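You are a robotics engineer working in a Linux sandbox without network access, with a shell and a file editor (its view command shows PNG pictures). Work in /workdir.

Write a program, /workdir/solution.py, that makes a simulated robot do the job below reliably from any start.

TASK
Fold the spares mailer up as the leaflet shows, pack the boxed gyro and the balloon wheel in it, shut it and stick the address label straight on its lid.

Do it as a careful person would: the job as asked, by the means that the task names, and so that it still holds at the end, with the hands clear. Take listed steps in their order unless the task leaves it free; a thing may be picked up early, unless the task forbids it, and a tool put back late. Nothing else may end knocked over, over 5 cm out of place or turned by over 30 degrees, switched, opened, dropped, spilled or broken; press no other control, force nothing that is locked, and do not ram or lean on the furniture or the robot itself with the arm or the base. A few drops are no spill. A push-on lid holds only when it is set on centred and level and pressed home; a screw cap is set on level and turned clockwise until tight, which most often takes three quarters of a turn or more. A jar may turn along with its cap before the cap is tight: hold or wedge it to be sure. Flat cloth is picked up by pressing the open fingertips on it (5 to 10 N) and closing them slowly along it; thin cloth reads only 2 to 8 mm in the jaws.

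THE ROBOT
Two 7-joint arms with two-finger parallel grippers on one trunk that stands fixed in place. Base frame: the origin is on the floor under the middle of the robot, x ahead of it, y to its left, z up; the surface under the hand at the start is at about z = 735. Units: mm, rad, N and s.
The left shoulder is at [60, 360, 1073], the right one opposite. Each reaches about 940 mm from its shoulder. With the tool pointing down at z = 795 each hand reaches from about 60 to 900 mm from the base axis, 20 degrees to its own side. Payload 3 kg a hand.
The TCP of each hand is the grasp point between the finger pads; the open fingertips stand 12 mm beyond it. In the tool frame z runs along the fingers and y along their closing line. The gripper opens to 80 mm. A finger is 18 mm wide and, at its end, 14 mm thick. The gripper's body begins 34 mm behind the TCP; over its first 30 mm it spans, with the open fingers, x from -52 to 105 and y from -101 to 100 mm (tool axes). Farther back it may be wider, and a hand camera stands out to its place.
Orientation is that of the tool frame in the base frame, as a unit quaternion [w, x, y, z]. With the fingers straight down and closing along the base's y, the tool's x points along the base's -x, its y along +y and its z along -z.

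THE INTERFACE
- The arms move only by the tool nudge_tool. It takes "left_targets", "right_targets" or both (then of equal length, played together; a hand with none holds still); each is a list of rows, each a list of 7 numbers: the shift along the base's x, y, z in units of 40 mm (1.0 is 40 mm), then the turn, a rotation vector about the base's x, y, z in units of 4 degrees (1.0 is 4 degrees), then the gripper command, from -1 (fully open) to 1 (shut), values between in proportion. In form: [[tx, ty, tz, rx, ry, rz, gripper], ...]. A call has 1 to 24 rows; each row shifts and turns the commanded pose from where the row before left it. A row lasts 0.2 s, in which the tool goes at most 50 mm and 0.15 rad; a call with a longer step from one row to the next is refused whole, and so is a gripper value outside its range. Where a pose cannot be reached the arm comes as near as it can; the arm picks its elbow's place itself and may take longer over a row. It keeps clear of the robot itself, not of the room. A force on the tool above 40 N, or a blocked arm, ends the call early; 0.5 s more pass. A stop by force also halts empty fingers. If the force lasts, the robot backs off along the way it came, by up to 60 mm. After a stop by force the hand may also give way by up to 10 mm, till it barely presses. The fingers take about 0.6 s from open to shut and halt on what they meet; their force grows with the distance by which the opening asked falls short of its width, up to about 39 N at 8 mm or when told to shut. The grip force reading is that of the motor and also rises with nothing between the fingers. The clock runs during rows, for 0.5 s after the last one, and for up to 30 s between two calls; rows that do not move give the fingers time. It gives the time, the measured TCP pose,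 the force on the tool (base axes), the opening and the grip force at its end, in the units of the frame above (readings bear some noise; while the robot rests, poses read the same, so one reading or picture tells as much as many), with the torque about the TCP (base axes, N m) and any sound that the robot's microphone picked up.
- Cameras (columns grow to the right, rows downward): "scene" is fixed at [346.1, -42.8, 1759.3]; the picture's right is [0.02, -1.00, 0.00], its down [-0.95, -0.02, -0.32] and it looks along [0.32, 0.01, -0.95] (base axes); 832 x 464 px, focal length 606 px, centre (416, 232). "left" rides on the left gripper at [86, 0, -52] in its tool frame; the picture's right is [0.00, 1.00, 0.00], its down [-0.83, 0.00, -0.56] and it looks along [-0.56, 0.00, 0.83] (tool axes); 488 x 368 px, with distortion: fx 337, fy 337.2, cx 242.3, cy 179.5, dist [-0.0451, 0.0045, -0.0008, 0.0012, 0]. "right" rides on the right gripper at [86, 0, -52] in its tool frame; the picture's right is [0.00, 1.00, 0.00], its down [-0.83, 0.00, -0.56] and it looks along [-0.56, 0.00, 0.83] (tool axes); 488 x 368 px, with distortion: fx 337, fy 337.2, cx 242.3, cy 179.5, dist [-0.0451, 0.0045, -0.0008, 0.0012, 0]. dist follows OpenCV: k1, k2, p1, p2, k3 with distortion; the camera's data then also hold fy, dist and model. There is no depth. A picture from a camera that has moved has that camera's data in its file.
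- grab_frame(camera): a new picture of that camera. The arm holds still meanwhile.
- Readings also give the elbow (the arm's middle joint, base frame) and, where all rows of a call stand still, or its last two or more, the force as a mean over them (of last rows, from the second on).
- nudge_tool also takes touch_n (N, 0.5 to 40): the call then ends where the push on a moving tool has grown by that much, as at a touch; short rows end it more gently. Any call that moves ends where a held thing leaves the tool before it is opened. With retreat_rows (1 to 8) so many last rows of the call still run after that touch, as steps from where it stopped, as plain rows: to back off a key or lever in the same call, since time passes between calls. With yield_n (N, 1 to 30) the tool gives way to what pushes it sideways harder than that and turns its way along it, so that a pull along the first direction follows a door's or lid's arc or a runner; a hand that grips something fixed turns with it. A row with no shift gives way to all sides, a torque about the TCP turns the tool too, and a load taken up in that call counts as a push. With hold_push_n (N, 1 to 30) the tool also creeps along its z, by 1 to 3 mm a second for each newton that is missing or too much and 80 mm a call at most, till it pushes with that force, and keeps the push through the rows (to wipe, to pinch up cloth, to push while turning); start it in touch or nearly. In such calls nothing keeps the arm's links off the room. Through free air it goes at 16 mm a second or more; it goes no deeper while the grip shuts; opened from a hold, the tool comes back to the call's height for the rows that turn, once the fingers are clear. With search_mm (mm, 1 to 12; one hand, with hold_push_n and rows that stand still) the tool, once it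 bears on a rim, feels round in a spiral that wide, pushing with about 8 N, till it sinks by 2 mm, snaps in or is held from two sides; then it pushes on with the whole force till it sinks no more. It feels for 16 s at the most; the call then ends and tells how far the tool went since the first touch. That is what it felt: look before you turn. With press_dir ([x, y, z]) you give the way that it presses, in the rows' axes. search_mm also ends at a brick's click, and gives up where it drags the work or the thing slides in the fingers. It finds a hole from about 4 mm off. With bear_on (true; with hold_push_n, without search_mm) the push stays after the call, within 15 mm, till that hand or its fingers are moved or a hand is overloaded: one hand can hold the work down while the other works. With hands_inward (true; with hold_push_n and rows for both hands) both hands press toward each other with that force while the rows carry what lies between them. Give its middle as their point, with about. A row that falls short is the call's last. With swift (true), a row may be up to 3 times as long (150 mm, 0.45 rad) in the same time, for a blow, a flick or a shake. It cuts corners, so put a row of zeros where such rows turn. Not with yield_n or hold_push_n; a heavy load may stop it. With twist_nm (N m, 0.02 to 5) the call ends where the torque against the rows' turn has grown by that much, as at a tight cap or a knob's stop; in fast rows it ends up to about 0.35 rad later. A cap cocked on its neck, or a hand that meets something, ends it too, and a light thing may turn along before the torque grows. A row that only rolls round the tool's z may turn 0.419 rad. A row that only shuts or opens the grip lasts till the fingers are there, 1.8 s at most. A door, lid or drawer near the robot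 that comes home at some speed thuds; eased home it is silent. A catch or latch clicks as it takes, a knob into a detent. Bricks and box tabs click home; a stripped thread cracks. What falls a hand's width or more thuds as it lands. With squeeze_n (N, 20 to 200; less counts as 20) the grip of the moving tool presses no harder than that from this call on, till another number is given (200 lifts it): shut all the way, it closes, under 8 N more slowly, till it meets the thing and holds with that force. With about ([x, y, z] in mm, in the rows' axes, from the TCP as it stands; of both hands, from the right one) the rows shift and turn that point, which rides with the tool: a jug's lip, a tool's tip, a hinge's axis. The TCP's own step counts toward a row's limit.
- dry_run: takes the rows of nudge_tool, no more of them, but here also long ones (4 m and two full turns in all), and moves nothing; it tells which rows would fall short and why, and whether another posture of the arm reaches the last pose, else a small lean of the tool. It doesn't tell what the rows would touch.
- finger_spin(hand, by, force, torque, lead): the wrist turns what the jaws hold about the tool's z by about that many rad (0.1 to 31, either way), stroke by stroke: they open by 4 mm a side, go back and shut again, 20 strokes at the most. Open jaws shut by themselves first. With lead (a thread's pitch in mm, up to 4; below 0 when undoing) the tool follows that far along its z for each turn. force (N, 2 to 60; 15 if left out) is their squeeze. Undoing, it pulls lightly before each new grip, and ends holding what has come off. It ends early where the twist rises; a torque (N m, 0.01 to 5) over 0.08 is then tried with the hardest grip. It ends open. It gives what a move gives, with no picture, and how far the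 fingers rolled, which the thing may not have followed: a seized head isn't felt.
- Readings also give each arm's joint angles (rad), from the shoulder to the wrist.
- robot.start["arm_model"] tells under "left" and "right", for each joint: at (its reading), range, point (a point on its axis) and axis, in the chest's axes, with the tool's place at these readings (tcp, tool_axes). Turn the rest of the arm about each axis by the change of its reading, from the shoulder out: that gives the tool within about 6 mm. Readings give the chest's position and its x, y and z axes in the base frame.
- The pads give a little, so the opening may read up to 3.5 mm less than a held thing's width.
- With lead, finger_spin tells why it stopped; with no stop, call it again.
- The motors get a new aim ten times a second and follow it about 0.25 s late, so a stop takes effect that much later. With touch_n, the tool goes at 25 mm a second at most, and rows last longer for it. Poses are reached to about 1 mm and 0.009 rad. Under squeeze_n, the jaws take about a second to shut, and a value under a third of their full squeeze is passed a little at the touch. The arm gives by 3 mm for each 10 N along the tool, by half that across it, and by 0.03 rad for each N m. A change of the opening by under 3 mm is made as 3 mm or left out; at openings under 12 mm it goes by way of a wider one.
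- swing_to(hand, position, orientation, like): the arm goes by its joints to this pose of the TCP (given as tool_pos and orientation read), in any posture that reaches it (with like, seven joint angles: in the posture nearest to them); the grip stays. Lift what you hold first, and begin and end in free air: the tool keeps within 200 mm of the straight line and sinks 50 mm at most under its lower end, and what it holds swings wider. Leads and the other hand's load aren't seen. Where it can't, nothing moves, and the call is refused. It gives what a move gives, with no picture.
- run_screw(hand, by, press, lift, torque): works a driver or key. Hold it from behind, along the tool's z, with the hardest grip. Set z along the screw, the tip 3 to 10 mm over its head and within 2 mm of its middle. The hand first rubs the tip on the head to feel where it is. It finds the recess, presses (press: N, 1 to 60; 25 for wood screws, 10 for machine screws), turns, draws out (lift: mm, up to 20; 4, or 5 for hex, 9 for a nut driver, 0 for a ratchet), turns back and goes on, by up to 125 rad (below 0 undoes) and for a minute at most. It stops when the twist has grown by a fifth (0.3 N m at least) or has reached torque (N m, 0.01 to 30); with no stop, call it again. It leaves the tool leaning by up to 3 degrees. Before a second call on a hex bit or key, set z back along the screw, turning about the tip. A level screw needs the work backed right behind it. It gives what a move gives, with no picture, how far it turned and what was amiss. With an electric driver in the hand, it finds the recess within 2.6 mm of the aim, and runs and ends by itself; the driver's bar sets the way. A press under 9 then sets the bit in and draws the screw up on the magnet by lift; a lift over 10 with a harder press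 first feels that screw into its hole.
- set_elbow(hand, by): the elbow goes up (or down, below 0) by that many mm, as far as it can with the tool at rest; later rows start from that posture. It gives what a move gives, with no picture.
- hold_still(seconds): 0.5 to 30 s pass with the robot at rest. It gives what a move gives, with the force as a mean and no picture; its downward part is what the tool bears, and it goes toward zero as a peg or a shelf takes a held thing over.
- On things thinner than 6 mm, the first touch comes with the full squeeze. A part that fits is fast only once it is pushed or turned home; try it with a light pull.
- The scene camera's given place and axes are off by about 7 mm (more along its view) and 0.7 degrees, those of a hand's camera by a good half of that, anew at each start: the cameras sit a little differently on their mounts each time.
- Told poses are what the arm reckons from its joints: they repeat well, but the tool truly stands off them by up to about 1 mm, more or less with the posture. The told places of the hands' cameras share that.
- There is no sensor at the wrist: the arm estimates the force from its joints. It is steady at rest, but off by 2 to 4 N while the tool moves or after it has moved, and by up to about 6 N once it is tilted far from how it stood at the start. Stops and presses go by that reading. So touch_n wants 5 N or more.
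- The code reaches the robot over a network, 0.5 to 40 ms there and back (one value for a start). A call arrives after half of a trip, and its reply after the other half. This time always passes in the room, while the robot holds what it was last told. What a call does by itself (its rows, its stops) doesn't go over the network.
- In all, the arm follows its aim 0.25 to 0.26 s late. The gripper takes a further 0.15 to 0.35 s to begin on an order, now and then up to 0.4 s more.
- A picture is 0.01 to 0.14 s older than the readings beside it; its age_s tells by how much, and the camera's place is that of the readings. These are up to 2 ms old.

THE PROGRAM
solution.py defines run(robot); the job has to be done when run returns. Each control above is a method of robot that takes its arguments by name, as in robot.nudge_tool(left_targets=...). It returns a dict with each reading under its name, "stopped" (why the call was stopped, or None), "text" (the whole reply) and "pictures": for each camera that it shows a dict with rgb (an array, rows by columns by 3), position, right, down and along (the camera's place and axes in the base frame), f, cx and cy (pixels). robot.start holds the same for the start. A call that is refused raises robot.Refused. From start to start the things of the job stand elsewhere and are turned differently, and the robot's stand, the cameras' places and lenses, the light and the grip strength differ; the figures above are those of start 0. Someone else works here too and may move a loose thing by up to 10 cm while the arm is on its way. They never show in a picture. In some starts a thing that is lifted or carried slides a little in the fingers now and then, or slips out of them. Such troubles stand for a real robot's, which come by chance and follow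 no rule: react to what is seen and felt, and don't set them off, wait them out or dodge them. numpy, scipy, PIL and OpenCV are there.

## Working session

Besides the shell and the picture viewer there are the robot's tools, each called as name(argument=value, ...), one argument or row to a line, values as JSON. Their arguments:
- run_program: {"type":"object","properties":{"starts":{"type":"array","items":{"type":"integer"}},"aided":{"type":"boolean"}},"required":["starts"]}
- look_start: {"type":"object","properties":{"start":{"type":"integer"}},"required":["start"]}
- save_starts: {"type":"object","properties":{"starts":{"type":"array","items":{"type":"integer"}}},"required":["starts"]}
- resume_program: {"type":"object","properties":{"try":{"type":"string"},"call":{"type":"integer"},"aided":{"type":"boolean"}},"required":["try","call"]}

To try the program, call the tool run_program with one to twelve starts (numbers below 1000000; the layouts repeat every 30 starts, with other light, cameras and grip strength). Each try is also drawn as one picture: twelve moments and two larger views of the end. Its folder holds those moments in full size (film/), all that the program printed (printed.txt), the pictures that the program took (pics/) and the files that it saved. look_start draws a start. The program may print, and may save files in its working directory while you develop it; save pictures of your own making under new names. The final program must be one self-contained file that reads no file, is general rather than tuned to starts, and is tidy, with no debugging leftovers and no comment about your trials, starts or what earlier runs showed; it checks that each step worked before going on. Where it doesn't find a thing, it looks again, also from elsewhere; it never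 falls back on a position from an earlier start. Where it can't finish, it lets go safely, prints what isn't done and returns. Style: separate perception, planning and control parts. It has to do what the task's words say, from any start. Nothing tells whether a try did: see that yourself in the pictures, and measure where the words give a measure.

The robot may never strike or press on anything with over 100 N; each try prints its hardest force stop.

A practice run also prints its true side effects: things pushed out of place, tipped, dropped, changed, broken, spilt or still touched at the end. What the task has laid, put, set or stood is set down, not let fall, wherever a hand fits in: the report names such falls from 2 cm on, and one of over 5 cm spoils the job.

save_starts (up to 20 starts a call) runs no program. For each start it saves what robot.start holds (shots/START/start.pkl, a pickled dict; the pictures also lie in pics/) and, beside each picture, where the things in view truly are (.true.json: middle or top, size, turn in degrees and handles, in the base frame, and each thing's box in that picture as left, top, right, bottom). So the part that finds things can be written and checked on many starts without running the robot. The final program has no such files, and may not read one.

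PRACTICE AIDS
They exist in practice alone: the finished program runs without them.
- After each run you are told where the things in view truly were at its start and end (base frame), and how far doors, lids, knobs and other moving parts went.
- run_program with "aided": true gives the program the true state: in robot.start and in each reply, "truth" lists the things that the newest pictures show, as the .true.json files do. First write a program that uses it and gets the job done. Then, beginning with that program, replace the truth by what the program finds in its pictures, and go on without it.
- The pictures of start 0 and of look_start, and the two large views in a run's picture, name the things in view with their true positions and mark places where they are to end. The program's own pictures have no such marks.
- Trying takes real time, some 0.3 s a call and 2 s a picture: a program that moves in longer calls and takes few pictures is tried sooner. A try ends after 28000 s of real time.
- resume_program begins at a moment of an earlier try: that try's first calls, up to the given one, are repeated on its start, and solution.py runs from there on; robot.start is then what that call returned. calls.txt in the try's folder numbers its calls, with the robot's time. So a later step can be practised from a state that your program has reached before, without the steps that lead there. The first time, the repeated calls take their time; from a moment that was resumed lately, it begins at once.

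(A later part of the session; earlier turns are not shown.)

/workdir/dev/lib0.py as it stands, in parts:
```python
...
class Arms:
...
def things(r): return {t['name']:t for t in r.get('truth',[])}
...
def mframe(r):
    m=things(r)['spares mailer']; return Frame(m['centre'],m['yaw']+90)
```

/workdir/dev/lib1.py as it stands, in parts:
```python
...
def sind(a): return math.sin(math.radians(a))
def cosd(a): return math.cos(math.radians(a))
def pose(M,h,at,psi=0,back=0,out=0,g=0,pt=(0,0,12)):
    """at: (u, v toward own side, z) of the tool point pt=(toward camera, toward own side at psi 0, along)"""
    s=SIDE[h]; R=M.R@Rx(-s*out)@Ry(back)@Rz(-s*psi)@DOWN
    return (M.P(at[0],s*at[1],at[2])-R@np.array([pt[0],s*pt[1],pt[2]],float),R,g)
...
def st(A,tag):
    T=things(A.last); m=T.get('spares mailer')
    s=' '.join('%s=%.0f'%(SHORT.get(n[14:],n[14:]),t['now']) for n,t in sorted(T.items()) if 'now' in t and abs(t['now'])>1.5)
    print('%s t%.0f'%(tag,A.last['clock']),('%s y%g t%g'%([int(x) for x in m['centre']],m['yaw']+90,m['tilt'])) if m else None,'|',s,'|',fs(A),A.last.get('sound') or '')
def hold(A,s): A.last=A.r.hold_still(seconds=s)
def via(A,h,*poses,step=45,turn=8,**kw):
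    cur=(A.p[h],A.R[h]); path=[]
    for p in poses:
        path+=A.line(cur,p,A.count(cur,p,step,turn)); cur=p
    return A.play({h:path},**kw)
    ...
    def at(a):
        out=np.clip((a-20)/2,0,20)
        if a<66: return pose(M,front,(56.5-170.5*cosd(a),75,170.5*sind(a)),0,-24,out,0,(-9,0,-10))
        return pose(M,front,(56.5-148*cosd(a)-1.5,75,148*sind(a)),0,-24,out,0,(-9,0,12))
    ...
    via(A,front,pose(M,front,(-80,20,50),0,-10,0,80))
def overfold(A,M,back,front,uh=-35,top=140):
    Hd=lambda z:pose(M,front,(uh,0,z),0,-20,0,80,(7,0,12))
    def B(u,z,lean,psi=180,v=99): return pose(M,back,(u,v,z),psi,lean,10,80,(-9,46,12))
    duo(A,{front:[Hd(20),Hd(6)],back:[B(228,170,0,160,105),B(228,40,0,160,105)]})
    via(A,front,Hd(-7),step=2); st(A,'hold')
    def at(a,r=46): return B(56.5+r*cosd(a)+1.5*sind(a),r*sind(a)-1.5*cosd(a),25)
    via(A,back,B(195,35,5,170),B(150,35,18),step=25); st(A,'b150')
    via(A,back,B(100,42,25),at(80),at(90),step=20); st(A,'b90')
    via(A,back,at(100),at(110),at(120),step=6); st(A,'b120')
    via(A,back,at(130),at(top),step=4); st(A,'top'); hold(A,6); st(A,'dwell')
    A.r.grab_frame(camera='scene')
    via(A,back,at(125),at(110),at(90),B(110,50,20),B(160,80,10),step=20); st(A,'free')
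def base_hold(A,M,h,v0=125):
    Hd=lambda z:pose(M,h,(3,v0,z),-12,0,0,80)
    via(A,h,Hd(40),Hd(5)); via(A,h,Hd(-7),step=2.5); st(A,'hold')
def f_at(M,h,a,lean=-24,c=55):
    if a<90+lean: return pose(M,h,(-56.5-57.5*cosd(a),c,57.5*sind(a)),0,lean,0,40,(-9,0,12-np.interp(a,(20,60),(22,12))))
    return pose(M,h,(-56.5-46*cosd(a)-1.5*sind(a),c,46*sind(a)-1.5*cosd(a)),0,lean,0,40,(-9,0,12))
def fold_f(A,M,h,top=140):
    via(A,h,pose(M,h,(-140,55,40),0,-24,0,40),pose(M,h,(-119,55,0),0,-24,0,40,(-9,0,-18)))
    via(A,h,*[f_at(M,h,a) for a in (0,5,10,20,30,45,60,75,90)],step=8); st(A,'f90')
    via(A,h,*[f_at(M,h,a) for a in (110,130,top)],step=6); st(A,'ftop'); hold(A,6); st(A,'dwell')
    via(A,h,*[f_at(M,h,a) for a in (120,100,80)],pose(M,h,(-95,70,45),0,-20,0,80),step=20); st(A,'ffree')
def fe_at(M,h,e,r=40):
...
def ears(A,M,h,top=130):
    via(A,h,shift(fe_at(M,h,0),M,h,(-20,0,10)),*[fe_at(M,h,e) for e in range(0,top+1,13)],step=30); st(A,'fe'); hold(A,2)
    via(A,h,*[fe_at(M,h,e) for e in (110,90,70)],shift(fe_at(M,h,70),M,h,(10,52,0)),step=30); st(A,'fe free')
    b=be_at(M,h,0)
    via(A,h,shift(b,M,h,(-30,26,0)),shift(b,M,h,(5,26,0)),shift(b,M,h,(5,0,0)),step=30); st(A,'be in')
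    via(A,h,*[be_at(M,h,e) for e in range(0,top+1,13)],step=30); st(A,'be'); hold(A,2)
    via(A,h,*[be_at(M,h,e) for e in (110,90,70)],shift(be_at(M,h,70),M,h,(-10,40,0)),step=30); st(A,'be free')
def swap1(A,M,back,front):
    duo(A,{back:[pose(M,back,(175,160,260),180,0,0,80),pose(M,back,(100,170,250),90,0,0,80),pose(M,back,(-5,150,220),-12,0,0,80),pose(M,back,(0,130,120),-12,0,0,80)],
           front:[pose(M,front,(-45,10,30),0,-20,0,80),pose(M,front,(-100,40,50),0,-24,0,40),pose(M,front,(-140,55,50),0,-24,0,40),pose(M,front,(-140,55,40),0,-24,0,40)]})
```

resume_program(
  try="runs/024_start0",
  call=3,
  aided=true,
)

```text
start 0: the program ran to its end; ended at 105 s after 39 calls; force stops 0; side effects: pc box is still touched; pc box right roll is still touched; pc box right inner is still touched; picture: runs/027_start0/film.png
truly, at the start (base frame, mm): spares mailer middle [619.0, -6.0, 748.0], turned -90.0 degrees; boxed gyro middle [763.0, 316.0, 755.0], turned 56.0 degrees; spares mailer inside top [623.0, -6.0, 750.0], turned -90.0 degrees; balloon wheel middle [590.0, 272.0, 755.0], turned -167.0 degrees; address label middle [707.0, -350.0, 822.0], turned -90.0 degrees; spares mailer right front ear middle [535.0, -126.0, 748.0], turned to -0.0 degrees (shut 90.0, open 0.0); spares mailer right wall top middle [620.0, -166.0, 748.0], turned to -0.0 degrees (shut 90.0, open 0.0); spares mailer right outer wall middle [620.0, -134.0, 748.0], turned to 0.0 degrees (shut 90.0, open 0.0); spares mailer right inner wall middle [620.0, -198.0, 748.0], turned to -0.0 degrees (shut 90.0, open 0.0); spares mailer right back ear middle [704.0, -125.0, 748.0], turned to 0.0 degrees (shut 90.0, open 0.0); spares mailer front wall middle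 [533.0, -7.0, 748.0], turned to 0.0 degrees (shut 90.0, open 0.0); spares mailer back wall middle [704.0, -5.0, 748.0], turned to -0.0 degrees (shut 90.0, open 0.0); spares mailer left inner wall middle [617.0, 186.0, 748.0], turned to -0.0 degrees (shut 90.0, open 0.0); black project board middle [702.0, -5.0, 741.0], turned -90.0 degrees; spares mailer left front ear middle [533.0, 113.0, 748.0], turned to -0.0 degrees (shut 90.0, open 0.0); spares mailer left wall top middle [617.0, 154.0, 748.0], turned to -0.0 degrees (shut 90.0, open 0.0)
truly, at the end (base frame, mm): spares mailer middle [606.0, -6.0, 748.0], turned -100.0 degrees; boxed gyro middle [763.0, 316.0, 755.0], turned 56.0 degrees; spares mailer inside top [609.0, -7.0, 750.0], turned -100.0 degrees; balloon wheel middle [590.0, 272.0, 755.0], turned -167.0 degrees; address label middle [707.0, -350.0, 822.0], turned -90.0 degrees; spares mailer right outer wall middle [582.0, -132.0, 748.0], turned to 0.0 degrees (shut 90.0, open 0.0); spares mailer right wall top middle [576.0, -164.0, 748.0], turned to -0.3 degrees (shut 90.0, open 0.0); spares mailer left inner wall middle [640.0, 182.0, 749.0], turned to 0.0 degrees (shut 90.0, open 0.0); spares mailer left wall top middle [635.0, 151.0, 749.0], turned to -0.0 degrees (shut 90.0, open 0.0); spares mailer right inner wall middle [571.0, -195.0, 748.0], turned to 0.3 degrees (shut 90.0, open 0.0); spares mailer right front ear middle [517.0, -112.0, 774.0], turned to 0.1 degrees (shut 90.0, open 0.0); spares mailer left outer wall middle [629.0, 119.0, 749.0], turned to 0.0 degrees (shut 90.0, open 0.0); spares mailer left back ear middle [668.0, 88.0, 783.0], turned to 68.5 degrees (shut 90.0, open 0.0); spares mailer left front ear middle [579.0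, 103.0, 783.0], turned to 71.5 degrees (shut 90.0, open 0.0); spares mailer right lid wing middle [682.0, -131.0, 855.0], turned to 0.4 degrees (shut 90.0, open 0.0); spares mailer back wall middle [671.0, -19.0, 776.0], turned to 69.0 degrees (shut 90.0, open 0.0)
truly, parts that move: spares mailer right front ear turns from 90 (shut) to 0 (open) degrees: -0 at the start, -0 to 0.1 on the way, 0.1 at the end; spares mailer right wall top turns from 90 (shut) to 0 (open) degrees: -0 at the start, -0.3 to 1.3 on the way, -0.3 at the end; spares mailer right outer wall turns from 90 (shut) to 0 (open) degrees: 0 at the start, -0.6 to 0.6 on the way, 0 at the end; spares mailer right inner wall turns from 90 (shut) to 0 (open) degrees: -0 at the start, -0 to 0.3 on the way, 0.3 at the end; spares mailer right back ear turns from 90 (shut) to 0 (open) degrees: 0 at the start, 0 to 4 on the way, 1.4 at the end; spares mailer front wall turns from 90 (shut) to 0 (open) degrees: 0 at the start, -0.9 to 120.6 on the way, 73 at the end; spares mailer back wall turns from 90 (shut) to 0 (open) degrees: -0 at the start, -0 to 129.2 on the way, 69 at the end; spares mailer left inner wall turns from 90 (shut) to 0 (open) degrees: -0 at the start, -0 to -0 on the way, 0 at the end
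9] y0 t0 |  | l F[1, 0, 2] e[-1, 0, 1] r F[-6, -1, 14] e[0, 0, 7] 
lift20 t22 [591, -4, 765] y-2 t15 | B=12 F=4 lid=3 | l F[-1, 0, 1] e[-1, 0, 1] r F[-2, 2, 14] e[2, 1, 8] 
lift80 t23 [633, -4, 806] y-4 t73 | B=71 F=4 lid=3 | l F[-1, -1, 1] e[-2, 0, 2] r F[2, 3, 12] e[3, 0, 8] 
top t24 [655, -5, 805] y-4 t96 | B=96 F=4 | l F[-1, 1, 3] e[-1, 0, 2] r F[3, 3, 11] e[3, 0, 7] 
dwell t30 [654, -5, 805] y-4 t96 | B=96 F=4 | l F[-1, 1, 2] e[-1, 0, 1] r F[1, 1, 11] e[2, 0, 7] 
back t32 [612, -2, 792] y-4 t50 | B=50 | l F[1, 0, 1] e[-1, 0, 2] r F[0, 1, 11] e[2, 0, 7] 
down t39 [590, -2, 748] y-4 t0 | B=47 | l F[0, 0, 0] e[-1, 0, 2] r F[-1, 0, 1] e[-1, 0, 1] 
flat t41 [590, -2, 748] y-4 t0 | B=47 | l F[0, 0, 0] e[-1, 0, 1] r F[0, 0, 0] e[-1, 0, 1] 
hold t45 [590, -2, 748] y-4 t0 | B=47 | l F[-2, 4, 18] e[0, 0, 9] r F[-2, 0, 0] e[0, 0, 2] 
b150 t46 [590, -2, 748] y-4 t0 | B=55 | l F[-2, 4, 18] e[0, 0, 9] r F[0, 0, 1] e[-1, 0, 1] 
b90 t48 [590, -2, 748] y-4 t0 | B=90 RBe=2 | l F[-1, 4, 18] e[0, 0, 9] r F[2, 1, 1] e[0, 0, 2] 
b120 t50 [590, -2, 749] y-4 t0 | B=117 RBe=4 | l F[0, 5, 19] e[0, 0, 9] r F[4, -1, 3] e[1, -1, 3] 
top t51 [590, -2, 748] y-4 t0 | B=129 lid=-14 | l F[-1, 5, 18] e[0, 0, 9] r F[9, 0, 9] e[5, -1, 7] 
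dwell t58 [590, -3, 748] y-4 t0 | B=129 lid=-14 | l F[-2, 5, 18] e[-1, 0, 9] r F[8, 0, 10] e[4, -1, 7] 
free t60 [590, -3, 748] y-4 t0 | B=72 | l F[-1, 4, 18] e[0, -1, 9] r F[-1, 1, 0] e[0, 0, 0] 
swap t68 [588, -2, 748] y-4 t0 | B=72 | l F[0, 0, 2] e[-2, 0, 1] r F[-1, -1, 1] e[0, 1, 2] 
hold t71 [589, -2, 748] y-4 t0 | B=72 | l F[0, 0, 1] e[-2, 0, 1] r F[-4, -1, 14] e[1, 1, 9] 
f90 t77 [598, -2, 749] y-7 t1 | B=71 F=75 | l F[-4, 1, 1] e[-2, 0, 1] r F[3, 1, 14] e[4, 2, 9] 
ftop t79 [603, -3, 748] y-9 t0 | B=70 F=120 | l F[-4, 0, 6] e[-1, -1, 4] r F[2, 0, 15] e[3, 2, 9] 
dwell t85 [603, -3, 748] y-9 t0 | B=70 F=121 | l F[-3, 0, 6] e[-1, -1, 3] r F[2, 0, 14] e[3, 2, 9] 
ffree t87 [603, -3, 748] y-8 t0 | B=70 F=70 | l F[1, 0, 0] e[-1, 0, 0] r F[2, 1, 14] e[3, 2, 9] 
fe t91 [602, -3, 748] y-8 t0 | F=73 LFe=130 | l F[0, 1, 0] e[-1, 1, 1] r F[2, 1, 14] e[3, 1, 9] 
fe free t96 [602, -3, 748] y-8 t0 | LFe=72 | l F[0, 0, 0] e[-2, 0, 1] r F[2, 0, 14] e[3, 1, 9] 
be in t98 [604, -6, 748] y-10 t0 | LBe=5 | l F[3, 11, 4] e[1, 6, 2] r F[-1, -4, 14] e[3, 0, 9] 
be t100 [606, -7, 748] y-11 t0 | LBe=124 LFe=72 | l F[0, 2, 4] e[-1, 0, 0] r F[-1, -4, 14] e[3, 0, 9] 
be free t105 [606, -6, 748] y-10 t0 | LBe=68 LFe=72 | l F[2, 0, 1] e[-2, -1, 1] r F[0, -4, 14] e[3, 0, 9]
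```

```bash
cd /workdir; tail -3 runs/027_start0/calls.txt; cat >> dev/lib1.py <<'E'
def w_at(M,h,v,z,out,g,off=13,u=0): return pose(M,h,(u,v,z),0,0,out,g,(0,-(g/2+off),12))
def snap(A,h):
    A.r.grab_frame(camera=h)
def raise_wall(A,M,h):
    via(A,h,w_at(M,h,160,70,0,0),w_at(M,h,227,60,0,0),w_at(M,h,227,4,0,0))
    via(A,h,w_at(M,h,227,-2.5,0,0),w_at(M,h,217,-2.5,0,0),step=3); st(A,'edge')
    def e(a):
        lean=np.interp(a,(0,2,15,40),(0,0,15,22)); d=np.interp(a,(0,15,35),(2,2,15)); r=np.interp(a,(0,15,30),(119,119,121))
        return w_at(M,h,98+r*cosd(a)-d*sind(lean),r*sind(a)-d*cosd(lean),lean,0)
    via(A,h,*[e(a) for a in (1,2,4,7,10,15)],step=5); st(A,'w15')
    via(A,h,*[e(a) for a in (20,27,35,45,55,68)],step=15); st(A,'w68')
    via(A,h,w_at(M,h,125,104,25,0),w_at(M,h,125,104,25,80),w_at(M,h,99,106,25,80),step=15); st(A,'w90')
def roll_wall(A,M,h):
    via(A,h,*[w_at(M,h,95+46*cosd(a),61+46*sind(a),25,np.interp(a,(130,165),(80,60))) for a in (105,120,135,150,165)],step=8); st(A,'r165'); snap(A,h)
    via(A,h,w_at(M,h,50,59,25,55,0),step=5); st(A,'r180'); snap(A,h)
    via(A,h,w_at(M,h,53,38,20,49.5,0),step=4); st(A,'r210'); snap(A,h)
    via(A,h,w_at(M,h,68,24,8,32,0),step=4); st(A,'r240'); snap(A,h)
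    via(A,h,w_at(M,h,80,22,0,20,0),w_at(M,h,89.5,22,0,10,0),step=3); st(A,'r270'); snap(A,h)
E
cat dev/lib0.py dev/lib1.py > solution.py; cat >> solution.py <<'E'
def run(robot):
    A=Arms(robot); M=mframe(robot.start)
    back='right'; front='left'
    try:
        raise_wall(A,M,front); snap(A,front); M=mframe(A.last)
        roll_wall(A,M,front)
        via(A,front,w_at(M,front,89.5,8,0,10,0),step=2); st(A,'press'); print(A.last['text'][:500])
    except RuntimeError as e: st(A,'ERR')
E
```

```text
40 100.3 s nudge_tool
41 102.9 s hold_still
42 104.6 s nudge_tool
```

resume_program(
  try="runs/027_start0",
  call=42,
  aided=true,
)

```text
start 0: the program ran to its end; ended at 126 s after 17 calls; force stops 0; side effects: pc box is still touched; pc box right roll is still touched; pc box right inner is still touched; picture: runs/028_start0/film.png
truly, at the start (base frame, mm): spares mailer middle [619.0, -6.0, 748.0], turned -90.0 degrees; boxed gyro middle [763.0, 316.0, 755.0], turned 56.0 degrees; spares mailer inside top [623.0, -6.0, 750.0], turned -90.0 degrees; balloon wheel middle [590.0, 272.0, 755.0], turned -167.0 degrees; address label middle [707.0, -350.0, 822.0], turned -90.0 degrees; spares mailer right front ear middle [535.0, -126.0, 748.0], turned to -0.0 degrees (shut 90.0, open 0.0); spares mailer right wall top middle [620.0, -166.0, 748.0], turned to -0.0 degrees (shut 90.0, open 0.0); spares mailer right outer wall middle [620.0, -134.0, 748.0], turned to 0.0 degrees (shut 90.0, open 0.0); spares mailer right inner wall middle [620.0, -198.0, 748.0], turned to -0.0 degrees (shut 90.0, open 0.0); spares mailer right back ear middle [704.0, -125.0, 748.0], turned to 0.0 degrees (shut 90.0, open 0.0); spares mailer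 front wall middle [533.0, -7.0, 748.0], turned to 0.0 degrees (shut 90.0, open 0.0); spares mailer back wall middle [704.0, -5.0, 748.0], turned to -0.0 degrees (shut 90.0, open 0.0); spares mailer left inner wall middle [617.0, 186.0, 748.0], turned to -0.0 degrees (shut 90.0, open 0.0); black project board middle [702.0, -5.0, 741.0], turned -90.0 degrees; spares mailer left front ear middle [533.0, 113.0, 748.0], turned to -0.0 degrees (shut 90.0, open 0.0); spares mailer left wall top middle [617.0, 154.0, 748.0], turned to -0.0 degrees (shut 90.0, open 0.0)
truly, at the end (base frame, mm): spares mailer middle [605.0, -6.0, 748.0], turned -100.0 degrees; boxed gyro middle [763.0, 316.0, 755.0], turned 56.0 degrees; spares mailer inside top [609.0, -7.0, 750.0], turned -100.0 degrees; balloon wheel middle [590.0, 272.0, 755.0], turned -167.0 degrees; address label middle [707.0, -350.0, 822.0], turned -90.0 degrees; spares mailer right outer wall middle [583.0, -132.0, 748.0], turned to 0.0 degrees (shut 90.0, open 0.0); spares mailer left outer wall middle [628.0, 119.0, 748.0], turned to -0.0 degrees (shut 90.0, open 0.0); spares mailer right wall top middle [577.0, -163.0, 748.0], turned to -0.3 degrees (shut 90.0, open 0.0); spares mailer left front ear middle [579.0, 103.0, 783.0], turned to 71.5 degrees (shut 90.0, open 0.0); spares mailer left back ear middle [668.0, 88.0, 783.0], turned to 68.4 degrees (shut 90.0, open 0.0); spares mailer left wall top middle [634.0, 151.0, 749.0], turned to 11.1 degrees (shut 90.0, open 0.0); spares mailer right inner wall middle [571.0, -195.0, 748.0], turned to 0.3 degrees (shut 90.0, open 0.0); spares mailer right front ear middle [517.0, -112.0, 774.0], turned to 0.1 degrees (shut 90.0, open 0.0); spares mailer left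 inner wall middle [640.0, 181.0, 757.0], turned to 2.7 degrees (shut 90.0, open 0.0); spares mailer front wall middle [539.0, 6.0, 775.0], turned to 66.3 degrees (shut 90.0, open 0.0); spares mailer back wall middle [671.0, -18.0, 776.0], turned to 68.9 degrees (shut 90.0, open 0.0)
truly, parts that move: spares mailer right front ear turns from 90 (shut) to 0 (open) degrees: -0 at the start, -0 to 0.1 on the way, 0.1 at the end; spares mailer right wall top turns from 90 (shut) to 0 (open) degrees: -0 at the start, -0.3 to 1.3 on the way, -0.3 at the end; spares mailer right outer wall turns from 90 (shut) to 0 (open) degrees: 0 at the start, -0.6 to 0.6 on the way, 0 at the end; spares mailer right inner wall turns from 90 (shut) to 0 (open) degrees: -0 at the start, -0 to 0.3 on the way, 0.3 at the end; spares mailer right back ear turns from 90 (shut) to 0 (open) degrees: 0 at the start, 0 to 4 on the way, 1.4 at the end; spares mailer front wall turns from 90 (shut) to 0 (open) degrees: 0 at the start, -0.9 to 120.6 on the way, 66.3 at the end; spares mailer back wall turns from 90 (shut) to 0 (open) degrees: -0 at the start, -0 to 129.2 on the way, 68.9 at the end; spares mailer left inner wall turns from 90 (shut) to 0 (open) degrees: -0 at the start, -0 to 9.9 on the way, 2.7 at the end
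edge t109 [605, -6, 748] y-10 t0 | LBe=68 LFe=72 | l F[-2, 7, 6] e[0, 3, 1] r F[0, -3, 14] e[0, 0, 0] 
w15 t111 [605, -7, 748] y-10 t0 | LBe=68 LFe=72 Li=10 Lo=5 Lt=10 | l F[0, 5, 2] e[0, 2, 0] r F[0, -3, 13] e[0, 0, 0] 
w68 t114 [605, -6, 748] y-10 t0 | LBe=68 LFe=72 Li=3 Lt=11 | l F[1, 1, 0] e[0, 0, -1] r F[-1, -5, 15] e[0, 0, 0] 
w90 t116 [605, -6, 748] y-10 t0 | LBe=68 LFe=72 Li=3 Lt=11 | l F[0, 0, 1] e[0, 1, 0] r F[0, -4, 14] e[0, 0, 0] 
r165 t118 [605, -6, 748] y-10 t0 | LBe=68 LFe=72 Li=3 Lt=11 | l F[0, 0, 1] e[0, 1, 0] r F[0, -5, 15] e[0, 0, 0] 
r180 t120 [605, -6, 748] y-10 t0 | B=69 F=66 LBe=68 LFe=72 Lt=11 | l F[0, 0, 1] e[0, 1, 0] r F[0, -3, 14] e[0, 0, 0] 
r210 t121 [605, -6, 748] y-10 t0 | B=69 F=66 LBe=68 LFe=72 Lt=11 | l F[0, 1, 0] e[0, 1, 0] r F[-1, -3, 15] e[0, 0, 0] 
r240 t123 [605, -6, 748] y-10 t0 | F=66 LBe=68 LFe=72 Li=3 Lt=11 | l F[0, -2, 2] e[0, 1, 0] r F[0, -2, 14] e[0, 0, 0] 
r270 t124 [605, -6, 748] y-10 t0 | F=66 LBe=68 LFe=72 Li=3 Lt=11 | l F[0, -1, 1] e[0, 0, 0] r F[-1, -3, 14] e[0, 0, 0] 
press t126 [605, -6, 748] y-10 t0 | F=66 LBe=68 LFe=72 Li=3 Lt=11 | l F[1, 0, 1] e[0, 1, -1] r F[0, -3, 15] e[0, 0, 0] 
clock: 126.1
left_tool_pos: [621.2, 87.7, 767.9]
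left_orientation: [-0.002, 0.085, 0.996, 0.001]
left_wrist_force: [0.7, 0.0, 0.8]
left_moment: [0.11, 0.08, -0.06]
left_gripper_width: 9.4
left_finger_force: 0.1
left_joint angles: [0.138, 0.738, 0.312, 1.881, -0.386, 0.585, 0.529]
left_elbow: [325.1, 297.0, 1254.1]
right_tool_pos: [587.0, -127.8, 762.2]
right_orientation: [0.002, 0.141, 0.99, 0.0]
right_wrist_force: [-0.3, -2.8, 14.7]
right_moment: [-0.1, 0.3, 0.04]
right_gripper_width: 79.9
righ
```

```bash
cd /workdir; python3 - <<'E'
s=open('dev/lib1.py').read()
i=s.index("    def e(a):"); j=s.index("def roll_wall")
s=s[:i]+'''    W=lambda v,z,l,g=0:w_at(M,h,v,z,l,g)
    via(A,h,W(216.5,3,0),W(215,10,8),W(212.5,19,16),step=5); st(A,'w19')
    via(A,h,W(207,30,22),W(200,41,25),step=5); st(A,'w41')
    via(A,h,W(185,58,25),step=8); st(A,'w58')
    via(A,h,*[W(98+105*cosd(a),105*sind(a),25) for a in (45,60,75)],step=15); st(A,'w75')
    via(A,h,W(125,102,25,80),W(99,105,25,80),step=15); st(A,'w90')
'''+s[j:]
open('dev/lib1.py','w').write(s)
E
cat dev/lib0.py dev/lib1.py > solution.py; cat >> solution.py <<'E'
def run(robot):
    A=Arms(robot); M=mframe(robot.start)
    back='right'; front='left'
    try:
        raise_wall(A,M,front); snap(A,front); M=mframe(A.last)
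        roll_wall(A,M,front)
        via(A,front,w_at(M,front,89.5,8,0,10,0),step=2); st(A,'press')
    except RuntimeError as e: st(A,'ERR')
E
```

```text
(no output)
```

resume_program(
  try="runs/027_start0",
  call=42,
  aided=true,
)

```text
start 0: the program ran to its end; ended at 128 s after 19 calls; force stops 0; side effects: pc box is still touched; pc box right roll is still touched; pc box right inner is still touched; picture: runs/029_start0/film.png
truly, at the start (base frame, mm): spares mailer middle [619.0, -6.0, 748.0], turned -90.0 degrees; boxed gyro middle [763.0, 316.0, 755.0], turned 56.0 degrees; spares mailer inside top [623.0, -6.0, 750.0], turned -90.0 degrees; balloon wheel middle [590.0, 272.0, 755.0], turned -167.0 degrees; address label middle [707.0, -350.0, 822.0], turned -90.0 degrees; spares mailer right front ear middle [535.0, -126.0, 748.0], turned to -0.0 degrees (shut 90.0, open 0.0); spares mailer right wall top middle [620.0, -166.0, 748.0], turned to -0.0 degrees (shut 90.0, open 0.0); spares mailer right outer wall middle [620.0, -134.0, 748.0], turned to 0.0 degrees (shut 90.0, open 0.0); spares mailer right inner wall middle [620.0, -198.0, 748.0], turned to -0.0 degrees (shut 90.0, open 0.0); spares mailer right back ear middle [704.0, -125.0, 748.0], turned to 0.0 degrees (shut 90.0, open 0.0); spares mailer front wall middle [533.0, -7.0, 748.0], turned to 0.0 degrees (shut 90.0, open 0.0); spares mailer back wall middle [704.0, -5.0, 748.0], turned to -0.0 degrees (shut 90.0, open 0.0); spares mailer left inner wall middle [617.0, 186.0, 748.0], turned to -0.0 degrees (shut 90.0, open 0.0); black project board middle [702.0, -5.0, 741.0], turned -90.0 degrees; spares mailer left front ear middle [533.0, 113.0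, 748.0], turned to -0.0 degrees (shut 90.0, open 0.0); spares mailer left wall top middle [617.0, 154.0, 748.0], turned to -0.0 degrees (shut 90.0, open 0.0)
truly, at the end (base frame, mm): spares mailer middle [605.0, -6.0, 748.0], turned -100.0 degrees; boxed gyro middle [763.0, 316.0, 755.0], turned 56.0 degrees; spares mailer inside top [609.0, -7.0, 750.0], turned -100.0 degrees; balloon wheel middle [590.0, 272.0, 755.0], turned -167.0 degrees; address label middle [707.0, -350.0, 822.0], turned -90.0 degrees; spares mailer right outer wall middle [583.0, -132.0, 748.0], turned to 0.0 degrees (shut 90.0, open 0.0); spares mailer left outer wall middle [628.0, 119.0, 748.0], turned to -0.0 degrees (shut 90.0, open 0.0); spares mailer right wall top middle [577.0, -163.0, 748.0], turned to -0.2 degrees (shut 90.0, open 0.0); spares mailer left front ear middle [579.0, 103.0, 783.0], turned to 71.4 degrees (shut 90.0, open 0.0); spares mailer left back ear middle [668.0, 88.0, 783.0], turned to 68.4 degrees (shut 90.0, open 0.0); spares mailer left wall top middle [634.0, 151.0, 749.0], turned to 0.3 degrees (shut 90.0, open 0.0); spares mailer right inner wall middle [571.0, -195.0, 748.0], turned to 0.3 degrees (shut 90.0, open 0.0); spares mailer right front ear middle [517.0, -112.0, 774.0], turned to 0.1 degrees (shut 90.0, open 0.0); spares mailer left inner wall middle [640.0, 181.0, 757.0], turned to 16.7 degrees (shut 90.0, open 0.0); spares mailer front wall middle [538.0, 6.0, 775.0], turned to 66.3 degrees (shut 90.0, open 0.0); spares mailer back wall middle [671.0, -18.0, 776.0], turned to 68.9 degrees (shut 90.0, open 0.0)
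truly, parts that move: spares mailer right front ear turns from 90 (shut) to 0 (open) degrees: -0 at the start, -0 to 0.1 on the way, 0.1 at the end; spares mailer right wall top turns from 90 (shut) to 0 (open) degrees: -0 at the start, -0.3 to -0 on the way, -0.2 at the end; spares mailer right outer wall turns from 90 (shut) to 0 (open) degrees: 0 at the start, 0 to 0 on the way, 0 at the end; spares mailer right inner wall turns from 90 (shut) to 0 (open) degrees: -0 at the start, -0 to 0.3 on the way, 0.3 at the end; spares mailer right back ear turns from 90 (shut) to 0 (open) degrees: 0 at the start, 0 to 1.4 on the way, 1.4 at the end; spares mailer front wall turns from 90 (shut) to 0 (open) degrees: 0 at the start, 0 to 66.3 on the way, 66.3 at the end; spares mailer back wall turns from 90 (shut) to 0 (open) degrees: -0 at the start, -0 to 69 on the way, 68.9 at the end; spares mailer left inner wall turns from 90 (shut) to 0 (open) degrees: -0 at the start, -0 to 31.5 on the way, 16.7 at the end
edge t109 [605, -6, 748] y-10 t0 | B=69 F=66 LBe=68 LFe=72 | l F[-2, 7, 5] e[0, 3, 1] r F[0, -3, 14] e[0, 0, 0] 
w19 t110 [605, -7, 748] y-10 t0 | B=69 F=66 LBe=68 LFe=72 Li=10 Lt=10 | l F[0, 7, 2] e[1, 3, 0] r F[-2, -7, 15] e[0, 0, 0] 
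w41 t112 [606, -7, 748] y-10 t0 | B=69 F=66 LBe=68 LFe=72 Li=32 Lt=16 | l F[1, 6, 2] e[1, 1, 1] r F[0, -5, 14] e[0, 0, 0] 
w58 t114 [605, -7, 748] y-10 t0 | B=69 LBe=68 LFe=72 Li=17 | l F[0, 0, 0] e[0, 1, 0] r F[-1, -5, 15] e[0, 0, 0] 
w75 t116 [605, -6, 748] y-10 t0 | B=69 LBe=68 LFe=72 Li=17 | l F[0, 0, 0] e[-1, 0, 0] r F[-1, -5, 15] e[0, 0, 0] 
w90 t118 [605, -6, 748] y-10 t0 | B=69 LBe=68 LFe=72 Li=17 | l F[1, 0, 0] e[0, 1, 0] r F[-1, -4, 15] e[0, 0, 0] 
r165 t121 [605, -6, 748] y-10 t0 | F=66 LBe=68 LFe=72 Li=17 | l F[-1, 2, 1] e[0, 1, 0] r F[-1, -4, 16] e[0, 0, 0] 
r180 t122 [605, -6, 748] y-10 t0 | B=69 F=66 LBe=68 LFe=72 | l F[1, 0, 0] e[-1, 0, 0] r F[-1, -5, 15] e[0, 0, 0] 
r210 t124 [605, -6, 748] y-10 t0 | B=69 F=66 LBe=68 LFe=71 Li=17 | l F[0, 0, 0] e[-1, 0, 0] r F[0, -4, 14] e[0, 0, 0] 
r240 t125 [605, -6, 748] y-10 t0 | B=69 F=66 LBe=68 LFe=71 Li=17 | l F[0, -1, 1] e[0, 1, 0] r F[0, -4, 14] e[0, 0, 0] 
r270 t126 [605, -6, 748] y-10 t0 | B=69 F=66 LBe=68 LFe=71 Li=17 | l F[0, 0, 0] e[0, 0, 0] r F[0, -3, 14] e[0, 0, 0] 
press t128 [605, -6, 748] y-10 t0 | B=69 F=66 LBe=68 LFe=71 Li=17 | l F[0, -1, 0] e[-1, 1, 0] r F[0, -4, 15] e[0, 0, 0]
```

```bash
cd /workdir; python3 - <<'E'
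s=open('dev/lib1.py').read()
i=s.index("    via(A,h,W(207,30,22)"); j=s.index("def roll_wall")
s=s[:i]+'''    via(A,h,W(207,29,22),W(200,36,25),step=5); st(A,'w36')
    via(A,h,W(178,38,25),step=5); st(A,'w38')
    via(A,h,W(170,52,25),step=5); st(A,'w52')
    via(A,h,W(158,70,25),step=8); st(A,'w70'); snap(A,h)
    via(A,h,W(140,86,25),step=8); st(A,'w86')
    via(A,h,W(120,97,25),step=8); st(A,'w97')
    via(A,h,W(120,97,25,80),W(97,103,25,80),step=8); st(A,'w90')
'''+s[j:]
s+='''def ang(A,n):
    t=things(A.last).get('spares mailer '+n); return t and t['now']
'''
open('dev/lib1.py','w').write(s)
E
cat dev/lib0.py dev/lib1.py > solution.py; cat >> solution.py <<'E'
def run(robot):
    A=Arms(robot); M=mframe(robot.start)
    back='right'; front='left'
    try:
        raise_wall(A,M,front); snap(A,front); M=mframe(A.last)
        if (ang(A,'left outer wall') or 99)<30: return
        roll_wall(A,M,front)
        via(A,front,w_at(M,front,89.5,8,0,10,0),step=2); st(A,'press')
    except RuntimeError as e: st(A,'ERR')
E
```

```text
(no output)
```

resume_program(
  try="runs/027_start0",
  call=42,
  aided=true,
)

```text
start 0: the program ran to its end; ended at 127 s after 19 calls; force stops 1, the hardest at 40 N; side effects: pc box left side is still touched; pc box left inner is still touched; picture: runs/030_start0/film.png
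truly, at the start (base frame, mm): spares mailer middle [619.0, -6.0, 748.0], turned -90.0 degrees; boxed gyro middle [763.0, 316.0, 755.0], turned 56.0 degrees; spares mailer inside top [623.0, -6.0, 750.0], turned -90.0 degrees; balloon wheel middle [590.0, 272.0, 755.0], turned -167.0 degrees; address label middle [707.0, -350.0, 822.0], turned -90.0 degrees; spares mailer right front ear middle [535.0, -126.0, 748.0], turned to -0.0 degrees (shut 90.0, open 0.0); spares mailer right wall top middle [620.0, -166.0, 748.0], turned to -0.0 degrees (shut 90.0, open 0.0); spares mailer right outer wall middle [620.0, -134.0, 748.0], turned to 0.0 degrees (shut 90.0, open 0.0); spares mailer right inner wall middle [620.0, -198.0, 748.0], turned to -0.0 degrees (shut 90.0, open 0.0); spares mailer right back ear middle [704.0, -125.0, 748.0], turned to 0.0 degrees (shut 90.0, open 0.0); spares mailer front wall middle [533.0, -7.0, 748.0], turned to 0.0 degrees (shut 90.0, open 0.0); spares mailer back wall middle [704.0, -5.0, 748.0], turned to -0.0 degrees (shut 90.0, open 0.0); spares mailer left inner wall middle [617.0, 186.0, 748.0], turned to -0.0 degrees (shut 90.0, open 0.0); black project board middle [702.0, -5.0, 741.0], turned -90.0 degrees; spares mailer left front ear middle [533.0, 113.0, 748.0], turned to -0.0 degrees (shut 90.0, open 0.0); spares mailer left wall top middle [617.0, 154.0, 748.0], turned to -0.0 degrees (shut 90.0, open 0.0)
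truly, at the end (base frame, mm): spares mailer middle [606.0, -9.0, 748.0], turned -100.0 degrees; boxed gyro middle [763.0, 316.0, 755.0], turned 56.0 degrees; spares mailer inside top [609.0, -10.0, 750.0], turned -100.0 degrees; address label middle [707.0, -350.0, 822.0], turned -90.0 degrees; spares mailer left inner wall middle [619.0, 64.0, 796.0], turned to 112.4 degrees (shut 90.0, open 0.0); spares mailer right outer wall middle [583.0, -135.0, 748.0], turned to 0.1 degrees (shut 90.0, open 0.0); spares mailer left outer wall middle [623.0, 87.0, 778.0], turned to 89.7 degrees (shut 90.0, open 0.0); spares mailer left wall top middle [623.0, 87.0, 810.0], turned to 15.7 degrees (shut 90.0, open 0.0); spares mailer right wall top middle [577.0, -167.0, 748.0], turned to -0.1 degrees (shut 90.0, open 0.0); spares mailer left front ear middle [577.0, 92.0, 784.0], turned to 89.4 degrees (shut 90.0, open 0.0); spares mailer right back ear middle [651.0, -139.0, 774.0], turned to 1.3 degrees (shut 90.0, open 0.0); spares mailer right front ear middle [517.0, -115.0, 773.0], turned to 0.1 degrees (shut 90.0, open 0.0); spares mailer right inner wall middle [571.0, -198.0, 748.0], turned to 0.1 degrees (shut 90.0, open 0.0); spares mailer front wall middle [538.0, 3.0, 774.0], turned to 64.3 degrees (shut 90.0, open 0.0); spares mailer back wall middle [673.0, -22.0, 775.0], turned to 64.6 degrees (shut 90.0, open 0.0); spares mailer left lid wing middle [729.0, 78.0, 851.0], turned to 0.0 degrees (shut 90.0, open 0.0)
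truly, parts that move: spares mailer right front ear turns from 90 (shut) to 0 (open) degrees: -0 at the start, -0 to 0.1 on the way, 0.1 at the end; spares mailer right wall top turns from 90 (shut) to 0 (open) degrees: -0 at the start, -0.3 to -0 on the way, -0.1 at the end; spares mailer right outer wall turns from 90 (shut) to 0 (open) degrees: 0 at the start, 0 to 0.3 on the way, 0.1 at the end; spares mailer right inner wall turns from 90 (shut) to 0 (open) degrees: -0 at the start, -0 to 0.3 on the way, 0.1 at the end; spares mailer right back ear turns from 90 (shut) to 0 (open) degrees: 0 at the start, 0 to 1.4 on the way, 1.3 at the end; spares mailer front wall turns from 90 (shut) to 0 (open) degrees: 0 at the start, 0 to 66.3 on the way, 64.3 at the end; spares mailer back wall turns from 90 (shut) to 0 (open) degrees: -0 at the start, -0 to 69 on the way, 64.6 at the end; spares mailer left inner wall turns from 90 (shut) to 0 (open) degrees: -0 at the start, -0 to 112.4 on the way, 112.4 at the end
edge t109 [605, -6, 748] y-10 t0 | B=69 F=66 LBe=68 LFe=72 | l F[-1, 7, 6] e[0, 2, 1] r F[0, -3, 14] e[0, 0, 0] 
w19 t110 [605, -7, 748] y-10 t0 | B=69 F=66 LBe=68 LFe=72 Li=9 Lt=9 | l F[0, 7, 1] e[1, 3, 0] r F[-1, -5, 15] e[0, 0, 0] 
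w36 t112 [606, -7, 748] y-10 t0 | B=69 F=66 LBe=68 LFe=72 Li=27 Lt=16 | l F[0, 8, 6] e[1, 3, 2] r F[0, -6, 13] e[0, 0, 0] 
w38 t113 [606, -7, 748] y-11 t0 | B=69 F=66 LBe=68 LFe=72 Li=47 Lo=2 Lt=16 | l F[0, 5, 1] e[0, 2, 1] r F[0, -5, 14] e[0, 0, 0] 
w52 t115 [606, -7, 748] y-10 t0 | B=69 LBe=68 LFe=72 Li=50 Lo=12 Lt=16 | l F[0, 2, 0] e[0, 0, 0] r F[-1, -5, 15] e[0, 0, 0] 
w70 t116 [606, -7, 748] y-10 t0 | B=69 LBe=68 LFe=72 Li=43 Lo=29 Lt=13 | l F[0, 2, 1] e[0, 1, 0] r F[-1, -5, 14] e[0, 0, 0] 
w86 t117 [606, -7, 748] y-10 t0 | B=69 LBe=68 LFe=72 Li=38 Lo=47 Lt=11 | l F[0, 2, 0] e[0, 0, 0] r F[-1, -5, 15] e[0, 0, 0] 
w97 t118 [605, -7, 749] y-10 t0 | B=66 LBe=74 LFe=74 Li=36 Lo=60 Lt=10 | l F[0, 0, -1] e[0, 0, 0] r F[0, -4, 15] e[0, 0, 0] 
w90 t121 [605, -7, 748] y-10 t0 | B=65 LBe=80 LFe=80 Li=38 Lo=71 Lt=11 | l F[1, 2, 0] e[-1, 0, 1] r F[0, -4, 14] e[0, 0, 0] 
r165 t123 [605, -6, 748] y-10 t0 | B=65 F=64 LBe=89 LFe=89 Li=70 Lo=89 Lt=17 | l F[2, 1, 2] e[-1, 1, 1] r F[-1, -4, 15] e[0, 0, 0] 
r180 t125 [605, -6, 748] y-10 t0 | B=65 F=64 LBe=100 LFe=100 Li=77 Lo=94 Lt=16 | l F[0, 0, 3] e[0, 0, 1] r F[0, -4, 14] e[0, 0, 0] 
r210 t126 [605, -6, 748] y-10 t0 | B=65 F=64 LBe=96 LFe=96 Li=106 Lo=93 Lt=14 | l F[1, 2, 4] e[0, 1, 1] r F[0, -3, 14] e[0, 0, 0] 
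STOPPED stopped in row 3 (left hand): the force on the tool passed its limit at 40 N (the readings
stop left p [619.5  73.8 792.5] err [-0.3 -3.4 10.3] aerr 7.6 F [-0.3, 1.2, 4.4] w 39.6 q [-0.117, 0.752, 0.555, 1.943, -0.211, 0.499, 0.309]
stop right p [ 586.8 -127.8  762.4] err [-0.1  0.4  0.2] aerr 0.2 F [0.0, -0.8, -0.9] w 79.6 q [0.103, 0.649, 0.284, 2.073, -0.394, 0.466, 0.969]
ERR t127 [606, -9, 748] y-10 t0 | B=65 F=64 LBe=89 LFe=89 Li=112 Lo=90 Lt=16 | l F[0, 1, 4] e[0, -3, 10] r F[0, -1, -1] e[0, 0, 0]
```

```bash
cd /workdir; sed -n 9,20p runs/027_start0/calls.txt; python3 - <<'E'
s=open('dev/lib1.py').read()
s=s.replace("def overfold(A,M,back,front,uh=-35,top=140):","def overfold(A,M,back,front,uh=-48,top=140):")
s=s.replace("    via(A,back,at(130),at(top),step=4); st(A,'top'); hold(A,6); st(A,'dwell')\n    A.r.grab_frame(camera='scene')\n",
"""    for a in range(135,181,7):
        via(A,back,at(a),step=4); st(A,'b%d'%a)
        if np.linalg.norm(A.last[back+'_wrist_force'])>19: break
    hold(A,10); st(A,'dwell')
""")
s=s.replace("    via(A,h,*[f_at(M,h,a) for a in (110,130,top)],step=6); st(A,'ftop'); hold(A,6); st(A,'dwell')\n",
"""    via(A,h,*[f_at(M,h,a) for a in (110,125)],step=6); st(A,'f125')
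    for a in range(135,181,7):
        via(A,h,f_at(M,h,a),step=4); st(A,'f%d'%a)
        if np.linalg.norm(A.last[h+'_wrist_force'])>19: break
    hold(A,10); st(A,'dwell')
""")
s=s.replace("lean=-24,c=55):","lean=-24,c=30):").replace("0,lean,0,40,(-9","0,lean,0,80,(-9").replace("(-140,55,40),0,-24,0,40),pose(M,h,(-119,55,0),0,-24,0,40","(-140,30,40),0,-24,0,80),pose(M,h,(-119,30,0),0,-24,0,80")
s=s.replace("via(A,h,Hd(-7),step=2.5); st(A,'hold')","via(A,h,Hd(-11),step=2.5); st(A,'hold')")
open('dev/lib1.py','w').write(s)
E
cat dev/lib0.py dev/lib1.py > solution.py; cat >> solution.py <<'E'
def run(robot):
    A=Arms(robot); M=mframe(robot.start)
    back='right'; front='left'
    try:
        overfold(A,M,back,front); M=mframe(A.last)
        swap1(A,M,back,front); st(A,'swap')
        base_hold(A,M,back); fold_f(A,M,front); M=mframe(A.last); robot.grab_frame(camera='scene')
        ears(A,M,front)
    except RuntimeError as e: st(A,'ERR')
E
```

```text
9 24.2 s nudge_tool
10 29.8 s hold_still
11 31.8 s nudge_tool
12 34.7 s nudge_tool
13 38.8 s nudge_tool
14 40.0 s nudge_tool
15 40.0 s grab_frame
16 41.1 s hold_still
17 42.8 s nudge_tool
18 44.7 s nudge_tool
19 46.2 s nudge_tool
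20 48.0 s nudge_tool
```

resume_program(
  try="runs/027_start0",
  call=16,
  aided=true,
)

```text
start 0: the program ran to its end; ended at 106 s after 27 calls; force stops 1, the hardest at 40 N; side effects: pc box is still touched; pc box left front ear is still touched; picture: runs/031_start0/film.png
truly, at the start (base frame, mm): spares mailer middle [619.0, -6.0, 748.0], turned -90.0 degrees; boxed gyro middle [763.0, 316.0, 755.0], turned 56.0 degrees; spares mailer inside top [623.0, -6.0, 750.0], turned -90.0 degrees; balloon wheel middle [590.0, 272.0, 755.0], turned -167.0 degrees; address label middle [707.0, -350.0, 822.0], turned -90.0 degrees; spares mailer right front ear middle [535.0, -126.0, 748.0], turned to -0.0 degrees (shut 90.0, open 0.0); spares mailer right wall top middle [620.0, -166.0, 748.0], turned to -0.0 degrees (shut 90.0, open 0.0); spares mailer right outer wall middle [620.0, -134.0, 748.0], turned to 0.0 degrees (shut 90.0, open 0.0); spares mailer right inner wall middle [620.0, -198.0, 748.0], turned to -0.0 degrees (shut 90.0, open 0.0); spares mailer right back ear middle [704.0, -125.0, 748.0], turned to 0.0 degrees (shut 90.0, open 0.0); spares mailer front wall middle [533.0, -7.0, 748.0], turned to 0.0 degrees (shut 90.0, open 0.0); spares mailer back wall middle [704.0, -5.0, 748.0], turned to -0.0 degrees (shut 90.0, open 0.0); spares mailer left inner wall middle [617.0, 186.0, 748.0], turned to -0.0 degrees (shut 90.0, open 0.0); black project board middle [702.0, -5.0, 741.0], turned -90.0 degrees; spares mailer left front ear middle [533.0, 113.0, 748.0], turned to -0.0 degrees (shut 90.0, open 0.0); spares mailer left wall top middle [617.0, 154.0, 748.0], turned to -0.0 degrees (shut 90.0, open 0.0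)
truly, at the end (base frame, mm): spares mailer middle [605.0, -21.0, 748.0], turned -98.0 degrees; boxed gyro middle [763.0, 316.0, 755.0], turned 56.0 degrees; spares mailer inside top [609.0, -22.0, 750.0], turned -98.0 degrees; balloon wheel middle [590.0, 272.0, 755.0], turned -167.0 degrees; address label middle [707.0, -350.0, 822.0], turned -90.0 degrees; spares mailer right outer wall middle [588.0, -148.0, 748.0], turned to -0.0 degrees (shut 90.0, open 0.0); spares mailer left wall top middle [626.0, 137.0, 749.0], turned to 0.9 degrees (shut 90.0, open 0.0); spares mailer left inner wall middle [630.0, 169.0, 749.0], turned to 0.1 degrees (shut 90.0, open 0.0); spares mailer left front ear middle [585.0, 89.0, 776.0], turned to 60.4 degrees (shut 90.0, open 0.0); spares mailer left outer wall middle [622.0, 105.0, 749.0], turned to 0.0 degrees (shut 90.0, open 0.0); spares mailer right front ear middle [521.0, -127.0, 776.0], turned to -31.5 degrees (shut 90.0, open 0.0); spares mailer right inner wall middle [580.0, -211.0, 749.0], turned to 0.2 degrees (shut 90.0, open 0.0); spares mailer left back ear middle [684.0, 89.0, 775.0], turned to -0.8 degrees (shut 90.0, open 0.0); spares mailer front wall middle [549.0, -14.0, 777.0], turned to 91.1 degrees (shut 90.0, open 0.0); spares mailer back wall middle [668.0, -30.0, 777.0], turned to 75.9 degrees (shut 90.0, open 0.0); spares mailer right lid wing middle [682.0, -141.0, 856.0], turned to 0.4 degrees (shut 90.0, open 0.0)
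truly, parts that move: spares mailer right front ear turns from 90 (shut) to 0 (open) degrees: -0 at the start, -58.6 to -0 on the way, -31.5 at the end; spares mailer right wall top turns from 90 (shut) to 0 (open) degrees: -0 at the start, -0.4 to 1.3 on the way, 0 at the end; spares mailer right outer wall turns from 90 (shut) to 0 (open) degrees: 0 at the start, -0.7 to 0.1 on the way, -0 at the end; spares mailer right inner wall turns from 90 (shut) to 0 (open) degrees: -0 at the start, -0 to 0.5 on the way, 0.2 at the end; spares mailer right back ear turns from 90 (shut) to 0 (open) degrees: 0 at the start, -4 to 4 on the way, 1.4 at the end; spares mailer front wall turns from 90 (shut) to 0 (open) degrees: 0 at the start, -0.9 to 154.8 on the way, 91.1 at the end; spares mailer back wall turns from 90 (shut) to 0 (open) degrees: -0 at the start, -0 to 138.9 on the way, 75.9 at the end; spares mailer left inner wall turns from 90 (shut) to 0 (open) degrees: -0 at the start, -0 to 0.1 on the way, 0.1 at the end
] 
b90 t48 [590, -2, 749] y-4 t0 | B=90 | l F[-2, 3, 21] e[0, -1, 9] r F[3, 0, 0] e[1, 0, 1] 
b120 t50 [590, -2, 749] y-4 t0 | B=118 RBe=4 | l F[-2, 2, 22] e[0, -1, 10] r F[3, -1, 3] e[1, 0, 2] 
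b135 t51 [590, -2, 748] y-4 t0 | B=129 lid=-9 | l F[-2, 2, 22] e[0, -1, 9] r F[6, 0, 6] e[3, 0, 4] 
b142 t52 [590, -2, 748] y-4 t0 | B=134 lid=-15 | l F[-1, 2, 22] e[0, -1, 9] r F[7, -1, 8] e[4, 0, 5] 
b149 t53 [590, -2, 748] y-4 t0 | B=136 lid=-17 | l F[-1, 2, 22] e[0, -1, 9] r F[8, -2, 15] e[6, 0, 8] 
b156 t54 [590, -2, 748] y-4 t0 | B=138 lid=-20 RBe=-2 | l F[-2, 2, 22] e[0, -1, 9] r F[10, -3, 21] e[8, -1, 12] 
dwell t64 [590, -2, 748] y-4 t0 | B=139 lid=-22 RBe=-4 | l F[-3, 3, 22] e[0, -1, 9] r F[8, -3, 20] e[7, 0, 12] 
free t67 [590, -2, 748] y-4 t0 | B=79 lid=-9 | l F[-3, 2, 22] e[0, -1, 9] r F[-1, 0, 0] e[0, 0, 1] 
swap t75 [590, -1, 748] y-4 t0 | B=79 lid=-9 | l F[0, -1, 0] e[-1, -1, 0] r F[0, 0, 1] e[1, 1, 2] 
hold t78 [590, -1, 748] y-4 t0 | B=79 | l F[0, 0, 1] e[-1, -1, 0] r F[-10, -5, 26] e[2, 1, 13] 
f90 t83 [594, 0, 748] y-5 t0 | B=79 F=82 | l F[-4, 0, 0] e[-2, -1, 1] r F[-2, -1, 23] e[4, 2, 13] 
f125 t85 [594, 0, 748] y-5 t0 | B=79 F=118 | l F[-4, -1, 4] e[-1, -1, 2] r F[-1, -1, 22] e[4, 2, 13] 
f135 t86 [594, 0, 748] y-5 t0 | B=79 F=129 | l F[-2, 0, 6] e[-1, -2, 2] r F[-1, -1, 22] e[4, 2, 13] 
f142 t87 [594, 0, 748] y-5 t0 | B=79 F=135 | l F[-3, 0, 6] e[-1, -2, 3] r F[-1, -2, 23] e[4, 2, 13] 
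f149 t88 [594, 0, 748] y-5 t0 | B=79 F=140 LFe=-9 RFe=-9 | l F[-6, 3, 10] e[-2, -2, 5] r F[-1, -1, 22] e[4, 2, 13] 
f156 t89 [594, 0, 748] y-5 t0 | B=79 F=145 LFe=-21 RFe=-21 | l F[-7, 4, 15] e[-2, -2, 7] r F[0, -1, 22] e[4, 2, 13] 
f163 t90 [594, 0, 748] y-5 t0 | B=79 F=149 LFe=-34 RFe=-34 | l F[-9, 5, 18] e[-2, -2, 9] r F[0, -2, 22] e[4, 2, 13] 
dwell t100 [594, 0, 748] y-5 t0 | B=79 F=155 LFe=-59 RFe=-59 | l F[-2, 2, 11] e[0, -2, 6] r F[0, -2, 22] e[4, 2, 13] 
ffree t102 [594, 0, 748] y-5 t0 | B=79 F=92 LFe=-32 RFe=-32 | l F[0, 0, 1] e[-1, 0, 0] r F[-2, -3, 23] e[4, 2, 13] 
STOPPED stopped in row 15 (right hand): the force on the tool passed its limit at 40 N (the readin
stop left p [588.7 149.5 791.8] err [ 5.5 24.6 -0.1] aerr 0.8 F [-0.8, 0.3, 1.1] w 79.6 q [0.145, 0.532, 0.183, 2.222, -0.496, 0.244, 0.675]
stop right p [ 590.5 -129.3  762.9] err [ 6.2 -2.4 13.4] aerr 1.1 F [0.2, 0.0, 0.8] w 79.6 q [0.103, 0.653, 0.283, 2.061, -0.382, 0.475, 0.972]
ERR t106 [605, -21, 748] y-7 t0 | F=91 LFe=62 RFe=-32 | l F[-1, 0, 1] e[5, 25, 0] r F[0, 0, 1] e[6, -2, 13]
```

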